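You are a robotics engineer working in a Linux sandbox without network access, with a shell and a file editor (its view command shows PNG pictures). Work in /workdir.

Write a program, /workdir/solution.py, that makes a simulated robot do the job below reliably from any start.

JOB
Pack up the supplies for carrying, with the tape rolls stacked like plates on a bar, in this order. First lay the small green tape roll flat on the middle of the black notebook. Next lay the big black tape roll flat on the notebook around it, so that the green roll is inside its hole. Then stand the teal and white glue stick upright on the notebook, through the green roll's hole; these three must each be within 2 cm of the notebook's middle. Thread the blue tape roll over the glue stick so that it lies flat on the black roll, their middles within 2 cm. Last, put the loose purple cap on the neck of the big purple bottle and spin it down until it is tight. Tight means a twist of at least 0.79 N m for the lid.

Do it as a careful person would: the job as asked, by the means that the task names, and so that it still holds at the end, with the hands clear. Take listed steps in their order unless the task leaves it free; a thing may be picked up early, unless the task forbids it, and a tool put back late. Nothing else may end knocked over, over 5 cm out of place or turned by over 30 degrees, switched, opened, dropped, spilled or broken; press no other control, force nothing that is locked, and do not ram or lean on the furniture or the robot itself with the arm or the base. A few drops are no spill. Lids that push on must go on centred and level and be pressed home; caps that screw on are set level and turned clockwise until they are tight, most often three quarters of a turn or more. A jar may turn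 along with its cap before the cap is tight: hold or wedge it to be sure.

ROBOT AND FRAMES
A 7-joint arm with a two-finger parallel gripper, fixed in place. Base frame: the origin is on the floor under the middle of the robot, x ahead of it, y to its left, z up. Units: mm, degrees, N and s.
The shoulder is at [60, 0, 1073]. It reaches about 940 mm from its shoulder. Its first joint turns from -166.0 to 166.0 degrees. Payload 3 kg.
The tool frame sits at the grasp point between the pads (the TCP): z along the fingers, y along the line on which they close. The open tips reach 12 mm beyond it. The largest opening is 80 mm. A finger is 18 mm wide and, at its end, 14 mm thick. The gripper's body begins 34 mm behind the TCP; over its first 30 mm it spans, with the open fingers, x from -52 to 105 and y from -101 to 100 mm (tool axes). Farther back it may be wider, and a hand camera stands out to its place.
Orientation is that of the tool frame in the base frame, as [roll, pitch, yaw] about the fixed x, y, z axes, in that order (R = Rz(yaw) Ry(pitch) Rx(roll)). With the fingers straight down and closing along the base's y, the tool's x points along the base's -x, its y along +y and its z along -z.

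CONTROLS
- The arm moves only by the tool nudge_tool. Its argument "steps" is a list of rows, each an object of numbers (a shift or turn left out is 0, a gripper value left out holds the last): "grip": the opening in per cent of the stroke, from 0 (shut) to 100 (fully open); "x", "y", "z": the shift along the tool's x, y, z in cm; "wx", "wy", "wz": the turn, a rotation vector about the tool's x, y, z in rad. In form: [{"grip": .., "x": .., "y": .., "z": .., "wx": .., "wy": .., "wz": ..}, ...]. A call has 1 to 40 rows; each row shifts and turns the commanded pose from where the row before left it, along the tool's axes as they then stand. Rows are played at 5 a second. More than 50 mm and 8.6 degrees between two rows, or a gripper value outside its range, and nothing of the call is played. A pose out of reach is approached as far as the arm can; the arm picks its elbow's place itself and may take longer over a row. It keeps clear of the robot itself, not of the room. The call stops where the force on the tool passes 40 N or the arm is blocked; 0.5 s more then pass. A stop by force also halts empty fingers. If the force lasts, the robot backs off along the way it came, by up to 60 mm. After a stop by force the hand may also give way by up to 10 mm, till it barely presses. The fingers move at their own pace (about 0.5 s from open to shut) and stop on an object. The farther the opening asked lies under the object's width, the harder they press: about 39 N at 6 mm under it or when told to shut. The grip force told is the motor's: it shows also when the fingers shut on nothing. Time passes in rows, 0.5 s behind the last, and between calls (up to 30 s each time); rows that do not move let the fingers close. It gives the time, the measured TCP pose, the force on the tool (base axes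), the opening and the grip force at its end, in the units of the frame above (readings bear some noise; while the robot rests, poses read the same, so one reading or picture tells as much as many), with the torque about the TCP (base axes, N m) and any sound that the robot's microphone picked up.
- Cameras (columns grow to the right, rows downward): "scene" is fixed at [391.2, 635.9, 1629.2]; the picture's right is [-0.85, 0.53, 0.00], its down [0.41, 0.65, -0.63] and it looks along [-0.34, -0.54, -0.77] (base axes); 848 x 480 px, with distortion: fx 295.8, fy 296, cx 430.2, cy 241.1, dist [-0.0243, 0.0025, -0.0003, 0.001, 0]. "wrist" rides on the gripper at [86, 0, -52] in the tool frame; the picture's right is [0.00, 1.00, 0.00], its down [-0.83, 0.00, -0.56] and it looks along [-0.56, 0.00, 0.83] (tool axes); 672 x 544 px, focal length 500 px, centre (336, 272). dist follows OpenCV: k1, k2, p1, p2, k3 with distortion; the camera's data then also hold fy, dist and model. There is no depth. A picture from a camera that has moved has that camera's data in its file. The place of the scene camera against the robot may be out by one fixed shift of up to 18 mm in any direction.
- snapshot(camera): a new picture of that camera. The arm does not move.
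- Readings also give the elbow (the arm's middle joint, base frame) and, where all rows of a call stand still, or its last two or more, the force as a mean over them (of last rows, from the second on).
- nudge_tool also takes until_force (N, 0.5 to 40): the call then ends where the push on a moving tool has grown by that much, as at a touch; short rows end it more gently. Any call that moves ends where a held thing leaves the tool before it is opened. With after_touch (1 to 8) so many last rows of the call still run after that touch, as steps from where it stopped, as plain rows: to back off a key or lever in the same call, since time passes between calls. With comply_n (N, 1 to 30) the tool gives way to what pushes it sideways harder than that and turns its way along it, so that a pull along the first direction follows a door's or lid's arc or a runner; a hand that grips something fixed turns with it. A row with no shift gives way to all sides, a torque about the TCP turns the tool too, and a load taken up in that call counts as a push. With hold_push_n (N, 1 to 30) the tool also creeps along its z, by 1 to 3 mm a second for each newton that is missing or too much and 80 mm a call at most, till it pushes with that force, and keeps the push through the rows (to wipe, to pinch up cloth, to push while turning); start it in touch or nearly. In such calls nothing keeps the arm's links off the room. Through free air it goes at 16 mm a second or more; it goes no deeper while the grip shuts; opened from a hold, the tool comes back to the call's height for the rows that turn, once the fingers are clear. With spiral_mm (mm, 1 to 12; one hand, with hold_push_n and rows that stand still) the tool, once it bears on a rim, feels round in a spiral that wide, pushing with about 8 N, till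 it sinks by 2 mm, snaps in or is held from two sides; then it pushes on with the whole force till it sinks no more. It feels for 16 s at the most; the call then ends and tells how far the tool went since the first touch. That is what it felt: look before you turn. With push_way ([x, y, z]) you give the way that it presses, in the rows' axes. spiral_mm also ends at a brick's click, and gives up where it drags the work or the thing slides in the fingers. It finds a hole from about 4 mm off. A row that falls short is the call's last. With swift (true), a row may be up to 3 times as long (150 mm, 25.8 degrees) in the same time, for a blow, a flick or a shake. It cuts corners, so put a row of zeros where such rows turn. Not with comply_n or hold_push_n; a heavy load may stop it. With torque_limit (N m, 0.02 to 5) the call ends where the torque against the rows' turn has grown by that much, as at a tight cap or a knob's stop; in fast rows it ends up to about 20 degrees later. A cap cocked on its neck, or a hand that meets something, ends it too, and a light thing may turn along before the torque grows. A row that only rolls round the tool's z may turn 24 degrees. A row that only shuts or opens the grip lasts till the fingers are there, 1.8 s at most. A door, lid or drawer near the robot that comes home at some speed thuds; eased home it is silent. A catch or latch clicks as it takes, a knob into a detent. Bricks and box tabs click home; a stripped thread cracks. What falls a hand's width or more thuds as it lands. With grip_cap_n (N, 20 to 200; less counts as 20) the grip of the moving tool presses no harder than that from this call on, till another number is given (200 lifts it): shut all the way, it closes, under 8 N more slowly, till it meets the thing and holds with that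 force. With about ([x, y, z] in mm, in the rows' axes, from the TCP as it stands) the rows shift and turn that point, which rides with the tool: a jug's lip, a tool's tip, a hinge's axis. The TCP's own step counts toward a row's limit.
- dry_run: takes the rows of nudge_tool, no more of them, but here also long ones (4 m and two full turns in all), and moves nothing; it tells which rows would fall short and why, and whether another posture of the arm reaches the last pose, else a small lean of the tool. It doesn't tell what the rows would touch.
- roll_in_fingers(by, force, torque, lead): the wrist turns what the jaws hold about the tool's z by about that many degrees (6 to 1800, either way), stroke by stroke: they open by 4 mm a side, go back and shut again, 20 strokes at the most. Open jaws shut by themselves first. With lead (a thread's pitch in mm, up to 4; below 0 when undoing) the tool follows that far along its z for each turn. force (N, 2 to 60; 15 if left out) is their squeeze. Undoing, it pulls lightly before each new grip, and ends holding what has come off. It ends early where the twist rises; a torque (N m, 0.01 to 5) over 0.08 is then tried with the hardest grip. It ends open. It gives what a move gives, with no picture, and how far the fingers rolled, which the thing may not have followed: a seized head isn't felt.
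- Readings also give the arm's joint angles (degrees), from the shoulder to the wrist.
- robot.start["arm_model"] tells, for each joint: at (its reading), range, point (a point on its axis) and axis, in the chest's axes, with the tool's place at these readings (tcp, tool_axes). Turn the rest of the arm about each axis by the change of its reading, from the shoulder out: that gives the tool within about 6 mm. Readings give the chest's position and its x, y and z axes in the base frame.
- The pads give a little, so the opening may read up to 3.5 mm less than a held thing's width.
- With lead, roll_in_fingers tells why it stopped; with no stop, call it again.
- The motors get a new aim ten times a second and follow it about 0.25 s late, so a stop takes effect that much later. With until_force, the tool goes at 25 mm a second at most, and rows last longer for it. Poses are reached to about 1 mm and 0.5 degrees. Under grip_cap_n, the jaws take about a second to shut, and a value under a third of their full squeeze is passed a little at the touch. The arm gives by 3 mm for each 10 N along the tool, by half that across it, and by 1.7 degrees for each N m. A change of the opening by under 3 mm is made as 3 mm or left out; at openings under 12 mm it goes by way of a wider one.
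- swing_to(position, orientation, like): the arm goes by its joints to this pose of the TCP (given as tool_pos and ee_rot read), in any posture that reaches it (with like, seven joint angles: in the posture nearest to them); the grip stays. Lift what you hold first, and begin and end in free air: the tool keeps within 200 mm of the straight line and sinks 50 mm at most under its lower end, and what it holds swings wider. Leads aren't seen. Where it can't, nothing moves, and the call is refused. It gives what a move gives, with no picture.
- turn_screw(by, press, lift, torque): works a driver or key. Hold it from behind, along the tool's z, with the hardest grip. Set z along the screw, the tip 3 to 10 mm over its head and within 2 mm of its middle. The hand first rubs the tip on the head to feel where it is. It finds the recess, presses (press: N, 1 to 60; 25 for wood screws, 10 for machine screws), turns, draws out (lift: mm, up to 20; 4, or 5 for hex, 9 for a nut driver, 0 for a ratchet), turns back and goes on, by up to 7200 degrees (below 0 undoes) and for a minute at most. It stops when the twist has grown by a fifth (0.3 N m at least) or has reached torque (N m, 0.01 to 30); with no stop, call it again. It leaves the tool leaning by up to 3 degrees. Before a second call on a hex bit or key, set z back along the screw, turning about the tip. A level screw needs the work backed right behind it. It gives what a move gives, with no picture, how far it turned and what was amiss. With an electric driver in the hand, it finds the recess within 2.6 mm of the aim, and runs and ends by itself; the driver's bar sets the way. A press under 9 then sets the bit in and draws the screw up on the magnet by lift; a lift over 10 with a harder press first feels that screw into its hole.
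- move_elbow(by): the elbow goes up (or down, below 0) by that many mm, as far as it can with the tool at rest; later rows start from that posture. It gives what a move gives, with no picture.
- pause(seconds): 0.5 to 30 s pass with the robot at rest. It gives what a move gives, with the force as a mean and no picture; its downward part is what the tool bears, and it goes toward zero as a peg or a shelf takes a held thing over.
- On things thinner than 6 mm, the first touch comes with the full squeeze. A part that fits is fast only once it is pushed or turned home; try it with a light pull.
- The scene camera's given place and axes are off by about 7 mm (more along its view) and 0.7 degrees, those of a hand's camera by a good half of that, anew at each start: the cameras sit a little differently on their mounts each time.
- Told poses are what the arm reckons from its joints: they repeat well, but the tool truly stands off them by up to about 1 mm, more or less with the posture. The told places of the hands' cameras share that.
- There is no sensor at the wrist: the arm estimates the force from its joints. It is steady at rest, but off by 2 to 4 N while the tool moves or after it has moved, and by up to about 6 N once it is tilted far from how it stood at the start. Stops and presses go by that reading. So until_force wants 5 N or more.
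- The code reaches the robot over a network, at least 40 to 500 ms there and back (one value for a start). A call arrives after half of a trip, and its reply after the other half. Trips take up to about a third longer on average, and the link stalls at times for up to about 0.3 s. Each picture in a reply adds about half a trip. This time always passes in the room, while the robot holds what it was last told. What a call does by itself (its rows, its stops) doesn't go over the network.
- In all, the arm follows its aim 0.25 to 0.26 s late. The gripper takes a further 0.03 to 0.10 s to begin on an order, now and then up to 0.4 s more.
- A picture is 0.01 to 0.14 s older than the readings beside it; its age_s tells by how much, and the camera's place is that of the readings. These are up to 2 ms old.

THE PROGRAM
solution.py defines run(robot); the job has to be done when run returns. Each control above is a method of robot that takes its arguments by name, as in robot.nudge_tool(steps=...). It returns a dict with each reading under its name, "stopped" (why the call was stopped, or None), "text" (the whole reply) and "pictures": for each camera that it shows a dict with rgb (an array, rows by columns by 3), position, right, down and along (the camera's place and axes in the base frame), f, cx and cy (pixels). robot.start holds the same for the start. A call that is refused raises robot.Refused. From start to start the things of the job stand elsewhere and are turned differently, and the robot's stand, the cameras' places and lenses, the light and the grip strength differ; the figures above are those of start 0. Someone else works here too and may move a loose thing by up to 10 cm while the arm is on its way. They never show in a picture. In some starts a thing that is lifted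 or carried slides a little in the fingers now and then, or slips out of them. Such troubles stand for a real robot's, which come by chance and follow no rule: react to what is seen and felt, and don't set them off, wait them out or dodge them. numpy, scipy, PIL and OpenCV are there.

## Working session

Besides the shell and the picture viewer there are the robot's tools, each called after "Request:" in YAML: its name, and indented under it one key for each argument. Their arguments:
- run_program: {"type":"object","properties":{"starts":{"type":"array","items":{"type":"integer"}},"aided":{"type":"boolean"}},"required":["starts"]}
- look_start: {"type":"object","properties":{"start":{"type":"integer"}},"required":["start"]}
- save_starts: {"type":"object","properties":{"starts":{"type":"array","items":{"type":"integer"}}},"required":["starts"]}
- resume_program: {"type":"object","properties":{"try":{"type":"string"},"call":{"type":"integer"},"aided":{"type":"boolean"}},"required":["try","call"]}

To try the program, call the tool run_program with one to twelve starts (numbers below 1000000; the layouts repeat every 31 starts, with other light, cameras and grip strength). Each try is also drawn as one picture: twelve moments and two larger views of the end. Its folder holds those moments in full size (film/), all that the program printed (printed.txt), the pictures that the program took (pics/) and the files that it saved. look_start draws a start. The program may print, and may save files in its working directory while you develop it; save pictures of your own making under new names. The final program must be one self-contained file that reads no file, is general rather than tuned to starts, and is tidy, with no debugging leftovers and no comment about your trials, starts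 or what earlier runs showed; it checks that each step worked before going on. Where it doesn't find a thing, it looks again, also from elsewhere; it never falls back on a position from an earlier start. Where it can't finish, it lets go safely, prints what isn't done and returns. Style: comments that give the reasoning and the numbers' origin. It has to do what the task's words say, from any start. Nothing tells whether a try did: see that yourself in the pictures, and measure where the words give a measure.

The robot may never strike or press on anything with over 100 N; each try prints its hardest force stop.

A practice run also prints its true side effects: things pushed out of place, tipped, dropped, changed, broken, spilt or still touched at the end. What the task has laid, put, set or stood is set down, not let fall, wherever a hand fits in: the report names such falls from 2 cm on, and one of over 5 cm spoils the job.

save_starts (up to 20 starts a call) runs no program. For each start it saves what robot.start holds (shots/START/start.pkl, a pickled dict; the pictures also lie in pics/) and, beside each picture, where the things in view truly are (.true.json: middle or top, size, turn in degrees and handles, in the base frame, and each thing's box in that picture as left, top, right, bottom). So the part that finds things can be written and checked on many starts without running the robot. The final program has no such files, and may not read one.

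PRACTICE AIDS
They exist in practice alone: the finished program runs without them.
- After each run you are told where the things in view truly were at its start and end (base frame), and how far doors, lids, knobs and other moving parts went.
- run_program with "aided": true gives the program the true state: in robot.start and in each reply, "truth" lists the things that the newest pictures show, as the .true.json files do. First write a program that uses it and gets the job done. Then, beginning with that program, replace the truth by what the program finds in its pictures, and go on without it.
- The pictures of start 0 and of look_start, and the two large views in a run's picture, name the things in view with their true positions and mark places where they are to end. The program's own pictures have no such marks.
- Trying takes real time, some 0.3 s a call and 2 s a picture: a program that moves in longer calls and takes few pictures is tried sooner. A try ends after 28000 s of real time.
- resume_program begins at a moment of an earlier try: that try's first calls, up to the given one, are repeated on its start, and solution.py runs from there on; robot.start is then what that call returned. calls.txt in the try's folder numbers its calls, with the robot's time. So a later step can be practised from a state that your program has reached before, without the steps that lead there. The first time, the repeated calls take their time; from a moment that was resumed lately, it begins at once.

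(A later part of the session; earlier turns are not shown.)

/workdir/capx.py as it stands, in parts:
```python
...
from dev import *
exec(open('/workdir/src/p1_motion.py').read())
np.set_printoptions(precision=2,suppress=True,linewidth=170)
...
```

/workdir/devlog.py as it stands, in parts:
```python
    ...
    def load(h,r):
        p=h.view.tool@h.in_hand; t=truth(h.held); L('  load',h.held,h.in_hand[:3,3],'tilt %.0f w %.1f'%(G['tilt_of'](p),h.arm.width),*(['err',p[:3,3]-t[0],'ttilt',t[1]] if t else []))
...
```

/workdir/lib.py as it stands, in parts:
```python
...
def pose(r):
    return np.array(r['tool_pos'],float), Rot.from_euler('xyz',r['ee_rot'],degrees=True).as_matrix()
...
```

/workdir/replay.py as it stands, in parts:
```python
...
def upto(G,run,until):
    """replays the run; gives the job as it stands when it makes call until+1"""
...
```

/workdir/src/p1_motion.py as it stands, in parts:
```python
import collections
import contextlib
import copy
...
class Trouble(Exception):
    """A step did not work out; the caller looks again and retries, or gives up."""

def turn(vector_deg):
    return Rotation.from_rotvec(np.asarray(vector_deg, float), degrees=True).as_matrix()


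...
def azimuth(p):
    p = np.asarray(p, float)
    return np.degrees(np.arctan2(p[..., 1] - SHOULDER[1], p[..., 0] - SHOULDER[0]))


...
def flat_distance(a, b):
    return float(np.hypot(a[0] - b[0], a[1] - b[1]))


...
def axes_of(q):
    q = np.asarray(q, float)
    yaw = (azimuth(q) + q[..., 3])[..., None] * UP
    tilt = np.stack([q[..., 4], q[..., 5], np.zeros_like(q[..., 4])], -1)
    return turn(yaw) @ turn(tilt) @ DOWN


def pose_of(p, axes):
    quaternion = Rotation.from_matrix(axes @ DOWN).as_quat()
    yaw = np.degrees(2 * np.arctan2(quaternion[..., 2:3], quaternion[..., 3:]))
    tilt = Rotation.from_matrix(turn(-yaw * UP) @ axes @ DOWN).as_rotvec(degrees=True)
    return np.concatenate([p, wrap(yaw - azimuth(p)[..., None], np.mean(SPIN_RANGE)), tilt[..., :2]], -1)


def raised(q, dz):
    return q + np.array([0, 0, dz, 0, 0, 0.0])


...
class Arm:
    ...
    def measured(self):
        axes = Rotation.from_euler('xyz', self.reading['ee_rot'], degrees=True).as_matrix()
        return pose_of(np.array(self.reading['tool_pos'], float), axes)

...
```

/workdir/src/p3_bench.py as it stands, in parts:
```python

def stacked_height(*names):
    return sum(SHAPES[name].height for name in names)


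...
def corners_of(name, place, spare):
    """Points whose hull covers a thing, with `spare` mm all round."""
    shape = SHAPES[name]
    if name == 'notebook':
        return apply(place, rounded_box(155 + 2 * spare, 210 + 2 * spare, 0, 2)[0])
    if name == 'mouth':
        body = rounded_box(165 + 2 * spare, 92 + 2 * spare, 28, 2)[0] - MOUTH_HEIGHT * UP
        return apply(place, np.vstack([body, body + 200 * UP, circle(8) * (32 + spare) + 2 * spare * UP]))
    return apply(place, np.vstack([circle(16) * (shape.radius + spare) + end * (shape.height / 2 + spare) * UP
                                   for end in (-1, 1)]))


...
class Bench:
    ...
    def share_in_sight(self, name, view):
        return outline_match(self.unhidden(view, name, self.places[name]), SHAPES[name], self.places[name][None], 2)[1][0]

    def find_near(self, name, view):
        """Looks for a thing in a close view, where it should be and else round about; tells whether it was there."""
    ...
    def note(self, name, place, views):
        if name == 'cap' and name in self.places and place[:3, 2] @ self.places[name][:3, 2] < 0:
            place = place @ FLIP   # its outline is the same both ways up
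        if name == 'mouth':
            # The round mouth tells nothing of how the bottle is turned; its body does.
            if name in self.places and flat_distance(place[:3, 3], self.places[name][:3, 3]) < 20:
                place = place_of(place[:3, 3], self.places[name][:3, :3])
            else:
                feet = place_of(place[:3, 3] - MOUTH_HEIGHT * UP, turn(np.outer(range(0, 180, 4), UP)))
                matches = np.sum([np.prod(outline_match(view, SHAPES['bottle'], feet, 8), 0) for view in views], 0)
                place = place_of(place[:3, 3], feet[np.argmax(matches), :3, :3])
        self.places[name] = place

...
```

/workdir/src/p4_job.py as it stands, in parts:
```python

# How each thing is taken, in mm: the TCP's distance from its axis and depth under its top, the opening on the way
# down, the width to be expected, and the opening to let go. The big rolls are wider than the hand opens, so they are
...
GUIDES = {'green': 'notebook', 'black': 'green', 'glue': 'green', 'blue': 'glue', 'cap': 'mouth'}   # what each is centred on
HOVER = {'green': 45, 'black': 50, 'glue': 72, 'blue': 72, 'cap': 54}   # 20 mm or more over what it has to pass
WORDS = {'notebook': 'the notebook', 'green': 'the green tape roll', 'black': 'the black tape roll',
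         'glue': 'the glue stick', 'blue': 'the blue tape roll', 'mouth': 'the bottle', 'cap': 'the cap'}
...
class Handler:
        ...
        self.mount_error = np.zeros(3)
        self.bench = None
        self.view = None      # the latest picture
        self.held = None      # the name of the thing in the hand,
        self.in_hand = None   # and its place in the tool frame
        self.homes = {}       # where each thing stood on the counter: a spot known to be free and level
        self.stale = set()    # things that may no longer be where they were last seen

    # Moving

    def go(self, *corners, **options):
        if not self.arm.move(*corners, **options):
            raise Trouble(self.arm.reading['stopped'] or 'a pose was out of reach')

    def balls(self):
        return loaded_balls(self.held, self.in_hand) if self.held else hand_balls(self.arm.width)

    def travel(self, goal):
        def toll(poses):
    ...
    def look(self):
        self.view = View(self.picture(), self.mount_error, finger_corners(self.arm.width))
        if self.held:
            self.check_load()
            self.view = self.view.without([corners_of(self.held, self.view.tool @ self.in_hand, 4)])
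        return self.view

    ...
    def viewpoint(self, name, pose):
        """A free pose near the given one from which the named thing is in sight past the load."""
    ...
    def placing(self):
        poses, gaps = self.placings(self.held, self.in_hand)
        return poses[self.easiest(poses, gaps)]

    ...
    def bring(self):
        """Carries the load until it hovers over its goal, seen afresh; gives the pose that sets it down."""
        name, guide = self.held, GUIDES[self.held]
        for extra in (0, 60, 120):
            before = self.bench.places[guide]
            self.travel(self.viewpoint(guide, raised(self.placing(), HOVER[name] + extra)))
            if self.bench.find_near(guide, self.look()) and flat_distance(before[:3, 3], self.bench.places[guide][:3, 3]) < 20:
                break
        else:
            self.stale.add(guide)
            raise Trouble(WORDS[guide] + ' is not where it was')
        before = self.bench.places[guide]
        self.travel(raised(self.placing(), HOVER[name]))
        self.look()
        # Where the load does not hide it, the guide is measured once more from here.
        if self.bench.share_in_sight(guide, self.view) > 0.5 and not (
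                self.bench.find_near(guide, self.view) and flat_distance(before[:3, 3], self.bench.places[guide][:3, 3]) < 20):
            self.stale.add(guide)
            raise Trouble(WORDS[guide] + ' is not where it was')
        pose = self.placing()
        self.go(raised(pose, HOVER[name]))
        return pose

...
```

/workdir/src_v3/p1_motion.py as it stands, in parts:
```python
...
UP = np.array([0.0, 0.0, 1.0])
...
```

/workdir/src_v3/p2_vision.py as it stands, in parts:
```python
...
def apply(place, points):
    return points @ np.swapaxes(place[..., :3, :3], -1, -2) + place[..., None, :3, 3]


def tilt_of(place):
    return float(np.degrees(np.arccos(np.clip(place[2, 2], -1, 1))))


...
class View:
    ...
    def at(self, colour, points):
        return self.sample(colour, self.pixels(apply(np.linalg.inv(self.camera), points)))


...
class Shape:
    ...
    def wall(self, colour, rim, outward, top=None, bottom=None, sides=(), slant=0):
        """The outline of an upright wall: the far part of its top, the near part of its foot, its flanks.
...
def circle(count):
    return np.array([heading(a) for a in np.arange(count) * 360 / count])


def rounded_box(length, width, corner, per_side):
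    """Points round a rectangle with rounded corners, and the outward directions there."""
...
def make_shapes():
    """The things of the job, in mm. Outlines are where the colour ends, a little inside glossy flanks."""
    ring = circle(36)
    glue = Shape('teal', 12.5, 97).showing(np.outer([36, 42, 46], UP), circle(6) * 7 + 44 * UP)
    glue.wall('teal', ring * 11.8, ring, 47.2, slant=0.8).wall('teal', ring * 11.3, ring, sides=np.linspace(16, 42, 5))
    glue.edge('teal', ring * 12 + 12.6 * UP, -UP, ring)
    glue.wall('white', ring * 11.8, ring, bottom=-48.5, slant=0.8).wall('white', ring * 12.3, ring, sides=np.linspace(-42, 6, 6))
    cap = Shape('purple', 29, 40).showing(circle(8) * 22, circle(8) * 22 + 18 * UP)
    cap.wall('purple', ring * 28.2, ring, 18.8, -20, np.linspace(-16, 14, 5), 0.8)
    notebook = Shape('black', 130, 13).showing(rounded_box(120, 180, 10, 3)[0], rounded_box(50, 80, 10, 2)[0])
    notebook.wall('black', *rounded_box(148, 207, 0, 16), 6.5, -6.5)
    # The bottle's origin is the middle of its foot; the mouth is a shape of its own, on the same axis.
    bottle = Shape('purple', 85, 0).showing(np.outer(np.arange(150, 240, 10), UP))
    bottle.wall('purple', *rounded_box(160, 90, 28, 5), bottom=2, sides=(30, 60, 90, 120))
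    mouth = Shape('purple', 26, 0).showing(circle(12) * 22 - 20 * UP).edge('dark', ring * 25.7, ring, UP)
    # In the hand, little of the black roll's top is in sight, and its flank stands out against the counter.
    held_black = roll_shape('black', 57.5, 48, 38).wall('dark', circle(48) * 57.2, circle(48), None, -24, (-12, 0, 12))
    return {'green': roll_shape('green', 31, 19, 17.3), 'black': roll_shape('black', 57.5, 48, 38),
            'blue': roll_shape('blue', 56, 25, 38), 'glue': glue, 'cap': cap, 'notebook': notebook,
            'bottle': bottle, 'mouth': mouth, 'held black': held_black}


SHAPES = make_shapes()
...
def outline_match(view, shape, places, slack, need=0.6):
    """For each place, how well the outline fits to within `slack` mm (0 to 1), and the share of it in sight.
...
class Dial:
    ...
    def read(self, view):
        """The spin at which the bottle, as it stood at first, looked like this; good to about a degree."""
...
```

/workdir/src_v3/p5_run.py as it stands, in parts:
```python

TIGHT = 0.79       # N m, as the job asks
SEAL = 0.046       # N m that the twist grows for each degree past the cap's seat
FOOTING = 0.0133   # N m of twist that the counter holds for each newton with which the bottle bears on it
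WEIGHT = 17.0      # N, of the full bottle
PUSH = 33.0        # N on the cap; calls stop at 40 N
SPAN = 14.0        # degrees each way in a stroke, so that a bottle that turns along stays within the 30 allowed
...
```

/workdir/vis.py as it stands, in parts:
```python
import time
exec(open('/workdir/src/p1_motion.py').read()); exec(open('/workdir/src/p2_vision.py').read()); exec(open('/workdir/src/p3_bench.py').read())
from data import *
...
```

View /workdir/tmp.png

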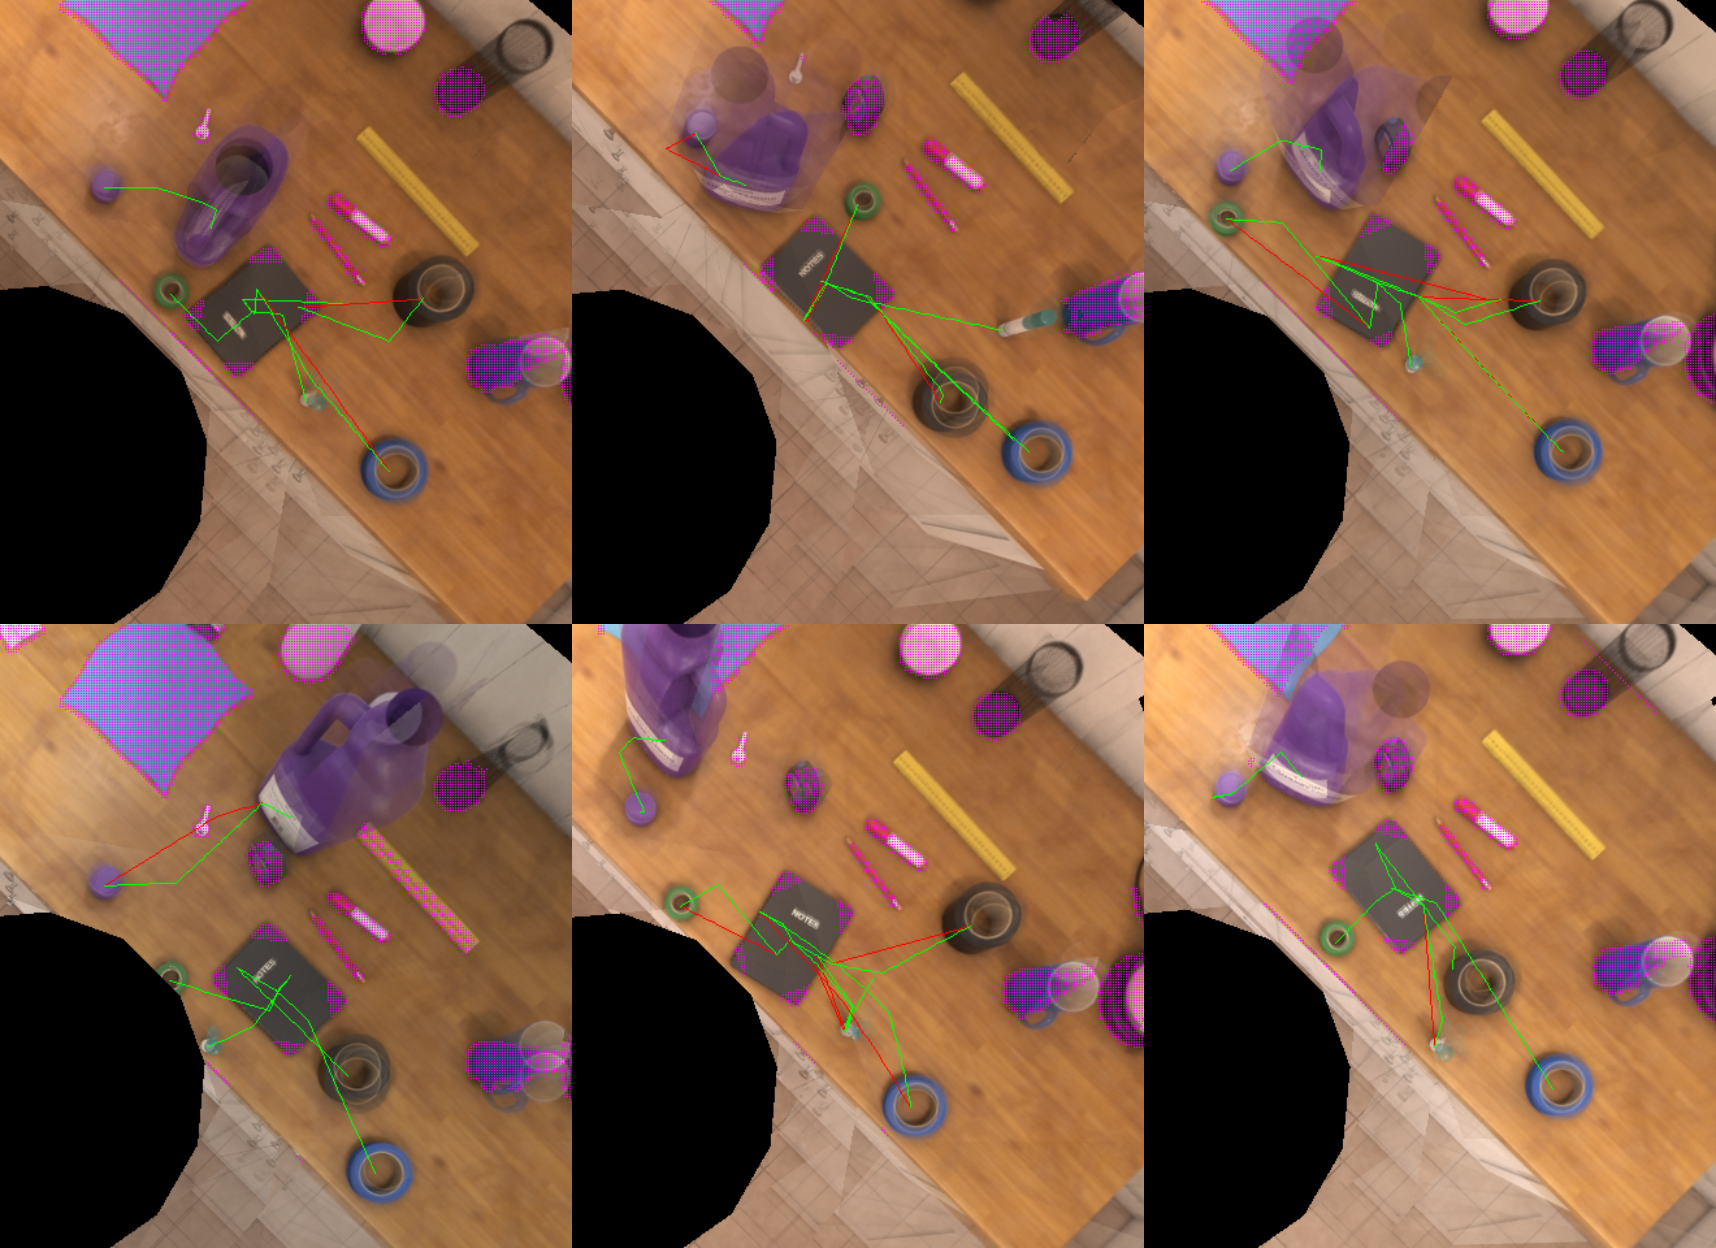

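```bash
cd /workdir && python3 - <<'E'
def sub(p,old,new):
    s=open(p).read(); assert s.count(old)==1,(p,old,s.count(old)); open(p,'w').write(s.replace(old,new))
sub('src/p3_bench.py',"rounded_box(155 + 2 * spare, 210 + 2 * spare, 0, 2)[0]","rounded_box(155 + 2 * spare, 210 + 2 * spare, 11, 0)[0]")
sub('src/p1_motion.py',"import collections\n",'''"""Stacks the tape rolls and the glue stick on the notebook, then screws the cap onto the bottle.

The hand camera surveys the counter, and measures each thing again just before it is taken or built on. A thing
is lowered until it is felt to stand, and looked at afterwards; whatever has slipped, toppled or been moved is
found again and set right. Units are mm, degrees, N and N m, in the base frame unless said otherwise.
"""
import collections
''')
sub('src/p1_motion.py',"def turn(vector_deg):","# Moving\n\ndef turn(vector_deg):")
sub('src/p2_vision.py','"""The things of the job, in mm. Outlines are where the colour ends, a little inside glossy flanks."""',
 '"""The things of the job, with their measured sizes. Outlines are where the colour ends, a little inside glossy flanks."""')
sub('src/p3_bench.py',"def stacked_height(","# The counter and the things on it\n\ndef stacked_height(")
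sub('src/p4_job.py',"# How each thing is taken, in mm:","# Handling\n\n# How each thing is taken, in mm:")
sub('src/p5_run.py',"""TIGHT = 0.79       # N m, as the job asks
SEAL = 0.046       # N m that the twist grows for each degree past the cap's seat
FOOTING = 0.0133   # N m of twist that the counter holds for each newton with which the bottle bears on it
WEIGHT = 17.0      # N, of the full bottle
""","""# The job

TIGHT = 0.79       # N m, as the job asks
SEAL = 0.046       # N m that the twist grows for each degree past the cap's seat: the measured stiffness of its seal
FOOTING = 0.0133   # N m of twist at which the bottle slides on the counter, for each newton with which it bears on it
WEIGHT = 17.0      # N, of the full bottle, as weighed by the arm
""")
E
./build.sh; python3 - <<'E'
import ast,re
s=open('/workdir/solution.py').read(); t=ast.parse(s)
names=set()
for n in ast.walk(t):
    if isinstance(n,(ast.FunctionDef,ast.ClassDef)): names.add(n.name)
    if isinstance(n,ast.Name) and isinstance(n.ctx,ast.Store): names.add(n.id)
    if isinstance(n,ast.Attribute) and isinstance(n.ctx,ast.Store): names.add(n.attr)
    if isinstance(n,ast.alias): names.add(n.asname or n.name)
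    if isinstance(n,ast.arg): names.add(n.arg)
print([n for n in names if len(re.findall(r'\b'+n+r'\b',s))<2])
print([(i+1,len(l)) for i,l in enumerate(s.split('\n')) if len(l)>125])
E
```

```text
1357 solution.py
[]
[(397, 126), (402, 129), (616, 126), (713, 132), (775, 126), (881, 136), (892, 129), (971, 128), (1037, 128), (1087, 127), (1097, 127)]
```

```bash
cd /workdir && python3 - <<'E'
def sub(p,old,new):
    s=open(p).read(); assert s.count(old)==1,(p,old,s.count(old)); open(p,'w').write(s.replace(old,new))
sub('src/p3_bench.py',"""                matches = np.sum([np.prod(outline_match(view, SHAPES['bottle'], feet, 8), 0) for view in views], 0)
""","""                matches = np.sum([np.prod(outline_match(view, SHAPES['bottle'], feet, 8), 0) for view in views], 0)
""")
E
awk 'length>125{print FILENAME": "FNR": "$0}' src/p*.py
```

```text
src/p2_vision.py: 162:     """The things of the job, with their measured sizes. Outlines are where the colour ends, a little inside glossy flanks."""
src/p2_vision.py: 167:     glue.wall('white', ring * 11.8, ring, bottom=-48.5, slant=0.8).wall('white', ring * 12.3, ring, sides=np.linspace(-42, 6, 6))
src/p3_bench.py: 70:         patches = ndimage.label(ndimage.binary_opening(warmth > np.percentile(warmth[warmth > 0], 90) - 0.3, iterations=2))[0]
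src/p3_bench.py: 167:         inner, rim = (view.at('dark', apply(place, circle(24) * radius + 20 * np.sign(facing) * UP)[None]) for radius in (21, 27.5))
src/p3_bench.py: 229:                 posts += [(*point[:2], 48, point[2]) for point in apply(place, np.array([[x, 0, -17] for x in (-38, 0, 38)]))]
src/p4_job.py: 97:         """The clearance of poses that are entered from `rise` mm straight above. Only fingers and load may come down to the counter."""
src/p4_job.py: 108:         tilts = np.abs(poses[:, 4:]) @ [1, 0.4] + 0.2 * np.maximum(poses[:, 5], 0)   # pointing outward, the hand reaches farther
src/p4_job.py: 187:         poses = pose_of(pose[:3] + shifts @ turn((azimuth(pose) + pose[3]) * UP).T, np.tile(axes_of(pose), (len(shifts), 1, 1)))
src/p4_job.py: 253:             if not seen or np.linalg.norm(now[:3, 3] - place[:3, 3]) > 20 or now[:3, 2] @ place[:3, 2] < np.cos(np.radians(10)):
src/p4_job.py: 303:             if self.bench.find_near(guide, self.look()) and flat_distance(before[:3, 3], self.bench.places[guide][:3, 3]) < 20:
src/p4_job.py: 313:                 self.bench.find_near(guide, self.view) and flat_distance(before[:3, 3], self.bench.places[guide][:3, 3]) < 20):
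```

```bash
cd /workdir && python3 - <<'E'
def sub(p,old,new):
    s=open(p).read(); assert s.count(old)==1,(p,old,s.count(old)); open(p,'w').write(s.replace(old,new))
sub('src/p2_vision.py','"""The things of the job, with their measured sizes. Outlines are where the colour ends, a little inside glossy flanks."""',
 '"""The things of the job, as measured. Outlines are where the colour ends, a little inside glossy flanks."""')
sub('src/p2_vision.py',"""    glue.wall('white', ring * 11.8, ring, bottom=-48.5, slant=0.8).wall('white', ring * 12.3, ring, sides=np.linspace(-42, 6, 6))
""","""    glue.wall('white', ring * 11.8, ring, bottom=-48.5, slant=0.8)
    glue.wall('white', ring * 12.3, ring, sides=np.linspace(-42, 6, 6))
""")
sub('src/p3_bench.py',"""        patches = ndimage.label(ndimage.binary_opening(warmth > np.percentile(warmth[warmth > 0], 90) - 0.3, iterations=2))[0]
""","""        wood = warmth > np.percentile(warmth[warmth > 0], 90) - 0.3
        patches = ndimage.label(ndimage.binary_opening(wood, iterations=2))[0]
""")
sub('src/p3_bench.py',"""        inner, rim = (view.at('dark', apply(place, circle(24) * radius + 20 * np.sign(facing) * UP)[None]) for radius in (21, 27.5))
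""","""        end = SHAPES['cap'].height / 2 * np.sign(facing) * UP
        inner, rim = (view.at('dark', apply(place, circle(24) * radius + end)[None]) for radius in (21, 27.5))
""")
sub('src/p3_bench.py',"""                posts += [(*point[:2], 48, point[2]) for point in apply(place, np.array([[x, 0, -17] for x in (-38, 0, 38)]))]
""","""                body = apply(place, np.array([[x, 0, -17] for x in (-38, 0, 38)]))
                posts += [(*point[:2], 48, point[2]) for point in body]
""")
sub('src/p4_job.py','''"""The clearance of poses that are entered from `rise` mm straight above. Only fingers and load may come down to the counter."""''',
'''"""The clearance of poses that are entered from `rise` mm straight above.

        Only fingers and load may come down to the counter."""''')
sub('src/p4_job.py',"""        tilts = np.abs(poses[:, 4:]) @ [1, 0.4] + 0.2 * np.maximum(poses[:, 5], 0)   # pointing outward, the hand reaches farther
""","""        # Pointing outward is the cheapest tilt, as the hand reaches farther so.
        tilts = np.abs(poses[:, 4:]) @ [1, 0.4] + 0.2 * np.maximum(poses[:, 5], 0)
""")
sub('src/p4_job.py',"""        poses = pose_of(pose[:3] + shifts @ turn((azimuth(pose) + pose[3]) * UP).T, np.tile(axes_of(pose), (len(shifts), 1, 1)))
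""","""        points = pose[:3] + shifts @ turn((azimuth(pose) + pose[3]) * UP).T
        poses = pose_of(points, np.tile(axes_of(pose), (len(shifts), 1, 1)))
""")
sub('src/p4_job.py',"""            if not seen or np.linalg.norm(now[:3, 3] - place[:3, 3]) > 20 or now[:3, 2] @ place[:3, 2] < np.cos(np.radians(10)):
""","""            change = np.linalg.inv(place) @ now
            if not seen or np.linalg.norm(change[:3, 3]) > 20 or tilt_of(change) > 10:
""")
old=open('src/p4_job.py').read(); a=old.index("        name, guide = self.held, GUIDES[self.held]\n"); b=old.index("        pose = self.placing()\n        self.go(raised(pose, HOVER[name]))")
new='''        name, guide = self.held, GUIDES[self.held]

        def has_stayed(view):
            before = self.bench.places[guide][:3, 3]
            return self.bench.find_near(guide, view) and flat_distance(before, self.bench.places[guide][:3, 3]) < 20

        for extra in (0, 60, 120):
            self.travel(self.viewpoint(guide, raised(self.placing(), HOVER[name] + extra)))
            if seen := has_stayed(self.look()):
                self.travel(raised(self.placing(), HOVER[name]))
                # Where the load does not hide it, the guide is measured once more from here.
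                seen = self.bench.share_in_sight(guide, self.look()) < 0.5 or has_stayed(self.view)
                break
        if not seen:
            self.stale.add(guide)
            raise Trouble(WORDS[guide] + ' is not where it was')
'''
open('src/p4_job.py','w').write(old[:a]+new+old[b:])
E
./build.sh dev; cat > tr.py <<'E'
import sys,replay
# replays logs with the current source, to catch exceptions (moves are not compared)
for run in sys.argv[1:]:
    G=replay.load(); job,r=replay.upto(G,run,10**6); print(run,r.i,len(r.L),job.placed,job.tight)
E
timeout 500 python3 tr.py runs/058_start{73,66}
```

```text
1370 solution.py
Done.
runs/058_start73 335 336 ['green', 'black', 'glue', 'blue'] True
Done.
runs/058_start66 419 420 ['green', 'black', 'glue', 'blue'] True
```

Request:
run_program:
  starts: [64,65,68,71,72,74,76,77,78,79,80,86]
  aided: true

```text
start 64: the program ran to its end; ended at 705 s after 426 calls; force stops 1, the hardest at 40 N; side effects: none; picture: runs/059_start64/film.png
truly, at the start (base frame, mm): insulating tape middle [505.0, 420.0, 919.0], turned -73.0 degrees; notebook middle [652.0, 215.0, 916.0], turned 137.0 degrees; duct tape middle [824.0, 329.0, 934.0], turned -169.0 degrees; glue stick middle [438.0, 286.0, 958.0], turned -156.0 degrees; masking tape middle [782.0, 37.0, 922.0], turned -89.0 degrees; laundry detergent middle [325.0, 483.0, 1051.0], turned -110.0 degrees
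truly, at the end (base frame, mm): insulating tape middle [647.0, 213.0, 932.0], turned -132.0 degrees; notebook middle [651.0, 215.0, 916.0], turned 137.0 degrees; duct tape middle [648.0, 215.0, 947.0], turned -180.0 degrees; glue stick middle [647.0, 212.0, 971.0], turned -169.0 degrees; masking tape middle [653.0, 203.0, 983.0], turned -111.0 degrees; laundry detergent middle [326.0, 482.0, 1051.0], turned -110.0 degrees; pencil middle [658.0, 417.0, 914.0], turned 127.0 degrees; mug middle [940.0, 177.0, 957.0], turned -115.0 degrees; marker pen middle [700.0, 474.0, 919.0], turned 142.0 degrees; ruler middle [813.0, 530.0, 911.0], turned 133.0 degrees
truly, parts that move: kettle lid turns from 0 (shut) to 82 (open) degrees: -0 at the start, -0 to -0 on the way, -0 at the end; kettle switch turns from 0 (shut) to 14 (open) degrees: 0 at the start, 0 to 0 on the way, 0 at the end; tool drawer slides from 0 (shut) to 420 (open) mm: 0 at the start, 0 to 0 on the way, 0 at the end; tape drawer slides from 0 (shut) to 420 (open) mm: 0 at the start, 0 to 0 on the way, 0 at the end
Trouble: the fingers missed the blue tape roll
Done.

start 65: the program ran to its end; ended at 599 s after 354 calls; force stops 1, the hardest at 40 N; side effects: none; picture: runs/059_start65/film.png
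truly, at the start (base frame, mm): insulating tape middle [209.0, 462.0, 919.0], turned 56.0 degrees; notebook middle [400.0, 374.0, 916.0], turned 23.0 degrees; duct tape middle [700.0, 345.0, 934.0], turned -47.0 degrees; glue stick middle [725.0, 211.0, 958.0], turned -64.0 degrees; masking tape middle [609.0, 100.0, 922.0], turned -122.0 degrees; laundry detergent middle [293.0, 627.0, 1051.0], turned -27.0 degrees
truly, at the end (base frame, mm): insulating tape middle [401.0, 373.0, 932.0], turned 19.0 degrees; notebook middle [400.0, 374.0, 916.0], turned 23.0 degrees; duct tape middle [399.0, 375.0, 947.0], turned -34.0 degrees; glue stick middle [401.0, 374.0, 971.0], turned -28.0 degrees; masking tape middle [390.0, 373.0, 983.0], turned -90.0 degrees; laundry detergent middle [296.0, 627.0, 1051.0], turned -28.0 degrees; lid middle [296.0, 627.0, 1177.0], turned 83.0 degrees; pencil middle [587.0, 488.0, 914.0], turned 127.0 degrees; tape measure middle [446.0, 644.0, 943.0], turned 115.0 degrees
truly, parts that move: kettle switch turns from 0 (shut) to 14 (open) degrees: 0 at the start, 0 to 0 on the way, 0 at the end
Done.

start 68: the program ran to its end; ended at 839 s after 571 calls; force stops 26, the hardest at 42 N; side effects: none; picture: runs/059_start68/film.png
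truly, at the start (base frame, mm): insulating tape middle [260.0, 397.0, 919.0], turned -143.0 degrees; notebook middle [509.0, 368.0, 916.0], turned 45.0 degrees; duct tape middle [808.0, 97.0, 934.0], turned 58.0 degrees; glue stick middle [473.0, 184.0, 958.0], turned 127.0 degrees; masking tape middle [605.0, 133.0, 922.0], turned -135.0 degrees; laundry detergent middle [364.0, 499.0, 1051.0], turned -150.0 degrees
truly, at the end (base frame, mm): insulating tape middle [516.0, 368.0, 932.0], turned -156.0 degrees; notebook middle [509.0, 368.0, 916.0], turned 45.0 degrees; duct tape middle [516.0, 369.0, 947.0], turned 94.0 degrees; glue stick middle [516.0, 369.0, 971.0], turned 151.0 degrees; masking tape middle [506.0, 369.0, 983.0], turned -73.0 degrees; laundry detergent middle [365.0, 502.0, 1051.0], turned -152.0 degrees; lid middle [365.0, 502.0, 1177.0], turned 116.0 degrees; pencil middle [622.0, 452.0, 914.0], turned 127.0 degrees; tape measure middle [481.0, 608.0, 943.0], turned 115.0 degrees; marker pen middle [665.0, 509.0, 919.0], turned 142.0 degrees
truly, parts that move: tool drawer slides from 0 (shut) to 420 (open) mm: 0 at the start, 0 to 0 on the way, 0 at the end; kettle switch turns from 0 (shut) to 14 (open) degrees: 0 at the start, 0 to 0 on the way, 0 at the end; kettle lid turns from 0 (shut) to 82 (open) degrees: -0 at the start, -0 to -0 on the way, -0 at the end; tape drawer slides from 0 (shut) to 420 (open) mm: 0 at the start, 0 to 0 on the way, 0 at the end
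Trouble: the cap is not tight yet
Done.

start 71: the program ran to its end; ended at 516 s after 362 calls; force stops 1, the hardest at 40 N; side effects: none; picture: runs/059_start71/film.png
truly, at the start (base frame, mm): insulating tape middle [101.0, 459.0, 919.0], turned -78.0 degrees; notebook middle [313.0, 421.0, 916.0], turned -151.0 degrees; duct tape middle [684.0, 389.0, 934.0], turned 46.0 degrees; glue stick middle [213.0, 312.0, 958.0], turned 14.0 degrees; masking tape middle [549.0, 1.0, 922.0], turned -178.0 degrees; laundry detergent middle [184.0, 580.0, 1051.0], turned 45.0 degrees
truly, at the end (base frame, mm): insulating tape middle [309.0, 417.0, 932.0], turned -65.0 degrees; notebook middle [313.0, 421.0, 916.0], turned -151.0 degrees; duct tape middle [307.0, 416.0, 947.0], turned 82.0 degrees; glue stick middle [308.0, 418.0, 971.0], turned 19.0 degrees; masking tape middle [298.0, 420.0, 983.0], turned -101.0 degrees; laundry detergent middle [185.0, 580.0, 1051.0], turned 44.0 degrees; pencil middle [445.0, 488.0, 914.0], turned 127.0 degrees; tape measure middle [304.0, 644.0, 943.0], turned 115.0 degrees; marker pen middle [488.0, 544.0, 919.0], turned 142.0 degrees
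truly, parts that move: kettle lid turns from 0 (shut) to 82 (open) degrees: -0 at the start, -0 to -0 on the way, -0 at the end; tool drawer slides from 0 (shut) to 420 (open) mm: 0 at the start, 0 to 0 on the way, 0 at the end; kettle switch turns from 0 (shut) to 14 (open) degrees: 0 at the start, 0 to 0 on the way, 0 at the end; tape drawer slides from 0 (shut) to 420 (open) mm: 0 at the start, 0 to 0 on the way, 0 at the end
Trouble: the glue stick slid in the fingers
Done.

start 72: the program ran to its end; ended at 563 s after 350 calls; force stops 2, the hardest at 40 N; side effects: none; picture: runs/059_start72/film.png
truly, at the start (base frame, mm): insulating tape middle [352.0, 406.0, 919.0], turned 76.0 degrees; notebook middle [580.0, 368.0, 916.0], turned 45.0 degrees; duct tape middle [823.0, 295.0, 934.0], turned -84.0 degrees; glue stick middle [619.0, 104.0, 958.0], turned -31.0 degrees; masking tape middle [718.0, 47.0, 922.0], turned -59.0 degrees; laundry detergent middle [428.0, 515.0, 1051.0], turned 156.0 degrees
truly, at the end (base frame, mm): insulating tape middle [581.0, 370.0, 932.0], turned 100.0 degrees; notebook middle [580.0, 368.0, 916.0], turned 45.0 degrees; duct tape middle [580.0, 367.0, 947.0], turned -98.0 degrees; glue stick middle [581.0, 369.0, 971.0], turned -19.0 degrees; masking tape middle [572.0, 366.0, 983.0], turned 13.0 degrees; laundry detergent middle [427.0, 515.0, 1051.0], turned 156.0 degrees; lid middle [427.0, 515.0, 1177.0], turned 119.0 degrees; pencil middle [693.0, 452.0, 914.0], turned 127.0 degrees; tape measure middle [552.0, 608.0, 943.0], turned 115.0 degrees; marker pen middle [735.0, 509.0, 919.0], turned 142.0 degrees
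truly, parts that move: tool drawer slides from 0 (shut) to 420 (open) mm: 0 at the start, 0 to 0 on the way, 0 at the end; kettle switch turns from 0 (shut) to 14 (open) degrees: 0 at the start, 0 to 0 on the way, 0 at the end
Done.

start 74: the program ran to its end; ended at 486 s after 325 calls; force stops 1, the hardest at 40 N; side effects: none; picture: runs/059_start74/film.png
truly, at the start (base frame, mm): insulating tape middle [368.0, 370.0, 919.0], turned 35.0 degrees; notebook middle [529.0, 451.0, 916.0], turned -136.0 degrees; duct tape middle [795.0, 295.0, 934.0], turned -35.0 degrees; glue stick middle [753.0, 176.0, 958.0], turned -144.0 degrees; masking tape middle [852.0, 83.0, 922.0], turned 86.0 degrees; laundry detergent middle [339.0, 555.0, 1051.0], turned 35.0 degrees
truly, at the end (base frame, mm): insulating tape middle [529.0, 451.0, 932.0], turned 23.0 degrees; notebook middle [529.0, 451.0, 916.0], turned -136.0 degrees; duct tape middle [528.0, 452.0, 947.0], turned 37.0 degrees; glue stick middle [529.0, 452.0, 971.0], turned -120.0 degrees; masking tape middle [520.0, 446.0, 983.0], turned 153.0 degrees; laundry detergent middle [340.0, 556.0, 1051.0], turned 34.0 degrees; lid middle [340.0, 556.0, 1177.0], turned 165.0 degrees; pencil middle [658.0, 488.0, 914.0], turned 127.0 degrees; tape measure middle [517.0, 643.0, 943.0], turned 115.0 degrees; marker pen middle [700.0, 544.0, 919.0], turned 142.0 degrees
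truly, parts that move: kettle lid turns from 0 (shut) to 82 (open) degrees: -0 at the start, -0 to -0 on the way, -0 at the end; kettle switch turns from 0 (shut) to 14 (open) degrees: 0 at the start, 0 to 0 on the way, 0 at the end; tool drawer slides from 0 (shut) to 420 (open) mm: 0 at the start, 0 to 0 on the way, 0 at the end; tape drawer slides from 0 (shut) to 420 (open) mm: 0 at the start, 0 to 0 on the way, 0 at the end
Done.

start 76: the program ran to its end; ended at 527 s after 330 calls; force stops 1, the hardest at 40 N; side effects: none; picture: runs/059_start76/film.png
truly, at the start (base frame, mm): insulating tape middle [344.0, 305.0, 919.0], turned 78.0 degrees; notebook middle [474.0, 403.0, 916.0], turned 45.0 degrees; duct tape middle [676.0, 276.0, 934.0], turned -54.0 degrees; glue stick middle [607.0, 160.0, 958.0], turned 14.0 degrees; masking tape middle [653.0, 24.0, 922.0], turned -65.0 degrees; laundry detergent middle [325.0, 580.0, 1051.0], turned 45.0 degrees
truly, at the end (base frame, mm): insulating tape middle [475.0, 406.0, 932.0], turned 90.0 degrees; notebook middle [474.0, 403.0, 916.0], turned 45.0 degrees; duct tape middle [473.0, 406.0, 947.0], turned -32.0 degrees; glue stick middle [475.0, 406.0, 971.0], turned 38.0 degrees; masking tape middle [465.0, 405.0, 983.0], turned -7.0 degrees; laundry detergent middle [324.0, 579.0, 1051.0], turned 45.0 degrees; lid middle [324.0, 579.0, 1177.0], turned 118.0 degrees; pencil middle [587.0, 488.0, 914.0], turned 127.0 degrees; tape measure middle [446.0, 643.0, 943.0], turned 115.0 degrees; marker pen middle [629.0, 544.0, 919.0], turned 142.0 degrees
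truly, parts that move: tool drawer slides from 0 (shut) to 420 (open) mm: 0 at the start, 0 to 0 on the way, 0 at the end; tape drawer slides from 0 (shut) to 420 (open) mm: 0 at the start, 0 to 0 on the way, 0 at the end
Done.

start 77: the program ran to its end; ended at 676 s after 421 calls; force stops 4, the hardest at 40 N; side effects: none; picture: runs/059_start77/film.png
truly, at the start (base frame, mm): insulating tape middle [278.0, 400.0, 919.0], turned 127.0 degrees; notebook middle [509.0, 368.0, 916.0], turned 45.0 degrees; duct tape middle [713.0, 283.0, 934.0], turned -138.0 degrees; glue stick middle [414.0, 313.0, 958.0], turned 136.0 degrees; masking tape middle [785.0, 44.0, 922.0], turned -66.0 degrees; laundry detergent middle [326.0, 602.0, 1051.0], turned -48.0 degrees
truly, at the end (base frame, mm): insulating tape middle [511.0, 368.0, 932.0], turned 127.0 degrees; notebook middle [509.0, 368.0, 916.0], turned 45.0 degrees; duct tape middle [513.0, 367.0, 947.0], turned -114.0 degrees; glue stick middle [511.0, 369.0, 971.0], turned 136.0 degrees; masking tape middle [501.0, 372.0, 983.0], turned -17.0 degrees; laundry detergent middle [328.0, 600.0, 1051.0], turned -47.0 degrees; lid middle [328.0, 600.0, 1177.0], turned 72.0 degrees; pencil middle [622.0, 453.0, 914.0], turned 127.0 degrees; tape measure middle [481.0, 608.0, 943.0], turned 115.0 degrees; marker pen middle [665.0, 509.0, 919.0], turned 142.0 degrees
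truly, parts that move: tool drawer slides from 0 (shut) to 420 (open) mm: 0 at the start, 0 to 0 on the way, 0 at the end; tape drawer slides from 0 (shut) to 420 (open) mm: 0 at the start, 0 to 0 on the way, 0 at the end
Done.

start 78: the program ran to its end; ended at 535 s after 335 calls; force stops 0; side effects: none; picture: runs/059_start78/film.png
truly, at the start (base frame, mm): insulating tape middle [261.0, 480.0, 919.0], turned 164.0 degrees; notebook middle [545.0, 403.0, 916.0], turned 45.0 degrees; duct tape middle [717.0, 302.0, 934.0], turned 115.0 degrees; glue stick middle [401.0, 343.0, 958.0], turned 26.0 degrees; masking tape middle [697.0, 79.0, 922.0], turned -117.0 degrees; laundry detergent middle [359.0, 629.0, 1051.0], turned -46.0 degrees
truly, at the end (base frame, mm): insulating tape middle [547.0, 404.0, 932.0], turned 153.0 degrees; notebook middle [545.0, 403.0, 916.0], turned 45.0 degrees; duct tape middle [547.0, 405.0, 947.0], turned 126.0 degrees; glue stick middle [546.0, 406.0, 971.0], turned 27.0 degrees; masking tape middle [552.0, 399.0, 983.0], turned -92.0 degrees; laundry detergent middle [359.0, 629.0, 1051.0], turned -46.0 degrees; lid middle [359.0, 629.0, 1177.0], turned 156.0 degrees; pencil middle [658.0, 488.0, 914.0], turned 127.0 degrees; tape measure middle [517.0, 643.0, 943.0], turned 115.0 degrees; marker pen middle [700.0, 544.0, 919.0], turned 142.0 degrees
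truly, parts that move: tool drawer slides from 0 (shut) to 420 (open) mm: 0 at the start, 0 to 0 on the way, 0 at the end; kettle switch turns from 0 (shut) to 14 (open) degrees: 0 at the start, 0 to 0 on the way, 0 at the end; tape drawer slides from 0 (shut) to 420 (open) mm: 0 at the start, 0 to 0 on the way, 0 at the end
Done.

start 79: the program ran to its end; ended at 505 s after 334 calls; force stops 0; side effects: none; picture: runs/059_start79/film.png
truly, at the start (base frame, mm): insulating tape middle [495.0, 139.0, 919.0], turned -174.0 degrees; notebook middle [618.0, -132.0, 916.0], turned 178.0 degrees; duct tape middle [650.0, -320.0, 934.0], turned 0.0 degrees; glue stick middle [465.0, -195.0, 958.0], turned 87.0 degrees; masking tape middle [501.0, -573.0, 922.0], turned 126.0 degrees; laundry detergent middle [652.0, 207.0, 1051.0], turned -107.0 degrees
truly, at the end (base frame, mm): insulating tape middle [617.0, -135.0, 932.0], turned 150.0 degrees; notebook middle [618.0, -132.0, 916.0], turned 178.0 degrees; duct tape middle [618.0, -134.0, 947.0], turned 27.0 degrees; glue stick middle [617.0, -135.0, 971.0], turned 99.0 degrees; masking tape middle [614.0, -144.0, 983.0], turned 165.0 degrees; laundry detergent middle [653.0, 207.0, 1051.0], turned -107.0 degrees; lid middle [653.0, 207.0, 1177.0], turned 123.0 degrees; pencil middle [760.0, -120.0, 914.0], turned 82.0 degrees; tape measure middle [770.0, 90.0, 943.0], turned 70.0 degrees; marker pen middle [830.0, -110.0, 919.0], turned 97.0 degrees
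truly, parts that move: tool drawer slides from 0 (shut) to 420 (open) mm: 0 at the start, 0 to 0 on the way, 0 at the end; kettle switch turns from 0 (shut) to 14 (open) degrees: 0 at the start, 0 to 0 on the way, 0 at the end; kettle lid turns from 0 (shut) to 82 (open) degrees: -0 at the start, -0 to -0 on the way, -0 at the end; tape drawer slides from 0 (shut) to 420 (open) mm: 0 at the start, 0 to 0 on the way, 0 at the end
Done.

start 80: the program ran to its end; ended at 654 s after 439 calls; force stops 4, the hardest at 40 N; side effects: none; picture: runs/059_start80/film.png
truly, at the start (base frame, mm): insulating tape middle [267.0, 457.0, 919.0], turned -30.0 degrees; notebook middle [544.0, 403.0, 916.0], turned 45.0 degrees; duct tape middle [733.0, 297.0, 934.0], turned 77.0 degrees; glue stick middle [626.0, 122.0, 958.0], turned -34.0 degrees; masking tape middle [792.0, -25.0, 922.0], turned -65.0 degrees; laundry detergent middle [345.0, 629.0, 1051.0], turned 146.0 degrees
truly, at the end (base frame, mm): insulating tape middle [548.0, 406.0, 932.0], turned -40.0 degrees; notebook middle [544.0, 403.0, 916.0], turned 45.0 degrees; duct tape middle [548.0, 405.0, 947.0], turned 93.0 degrees; glue stick middle [547.0, 408.0, 971.0], turned 2.0 degrees; masking tape middle [552.0, 400.0, 983.0], turned -27.0 degrees; laundry detergent middle [347.0, 629.0, 1051.0], turned 146.0 degrees; lid middle [347.0, 629.0, 1177.0], turned 169.0 degrees; pencil middle [658.0, 488.0, 914.0], turned 127.0 degrees; tape measure middle [516.0, 644.0, 943.0], turned 115.0 degrees; marker pen middle [700.0, 544.0, 919.0], turned 142.0 degrees
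truly, parts that move: tool drawer slides from 0 (shut) to 420 (open) mm: 0 at the start, 0 to 0 on the way, 0 at the end; kettle switch turns from 0 (shut) to 14 (open) degrees: 0 at the start, 0 to 0 on the way, 0 at the end
Done.

start 86: the program ran to its end; ended at 743 s after 395 calls; force stops 4, the hardest at 40 N; side effects: none; picture: runs/059_start86/film.png
truly, at the start (base frame, mm): insulating tape middle [513.0, 42.0, 919.0], turned -87.0 degrees; notebook middle [670.0, -118.0, 916.0], turned -2.0 degrees; duct tape middle [705.0, -330.0, 934.0], turned -87.0 degrees; glue stick middle [523.0, -150.0, 958.0], turned -79.0 degrees; masking tape middle [558.0, -449.0, 922.0], turned 177.0 degrees; laundry detergent middle [690.0, 130.0, 1051.0], turned 0.0 degrees
truly, at the end (base frame, mm): insulating tape middle [676.0, -122.0, 932.0], turned -108.0 degrees; notebook middle [670.0, -118.0, 916.0], turned -2.0 degrees; duct tape middle [673.0, -126.0, 947.0], turned -81.0 degrees; glue stick middle [677.0, -123.0, 971.0], turned -67.0 degrees; masking tape middle [677.0, -135.0, 983.0], turned -160.0 degrees; laundry detergent middle [688.0, 128.0, 1051.0], turned 0.0 degrees; lid middle [688.0, 128.0, 1177.0], turned 83.0 degrees; pencil middle [810.0, -120.0, 914.0], turned 82.0 degrees; tape measure middle [820.0, 90.0, 943.0], turned 70.0 degrees; marker pen middle [880.0, -110.0, 919.0], turned 97.0 degrees
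truly, parts that move: kettle switch turns from 0 (shut) to 14 (open) degrees: 0 at the start, 0 to 0 on the way, 0 at the end; kettle lid turns from 0 (shut) to 82 (open) degrees: -0 at the start, -0 to -0 on the way, -0 at the end; tool drawer slides from 0 (shut) to 420 (open) mm: 0 at the start, 0 to 0 on the way, 0 at the end; tape drawer slides from 0 (shut) to 420 (open) mm: 0 at the start, 0 to 0 on the way, 0 at the end
Done.
```

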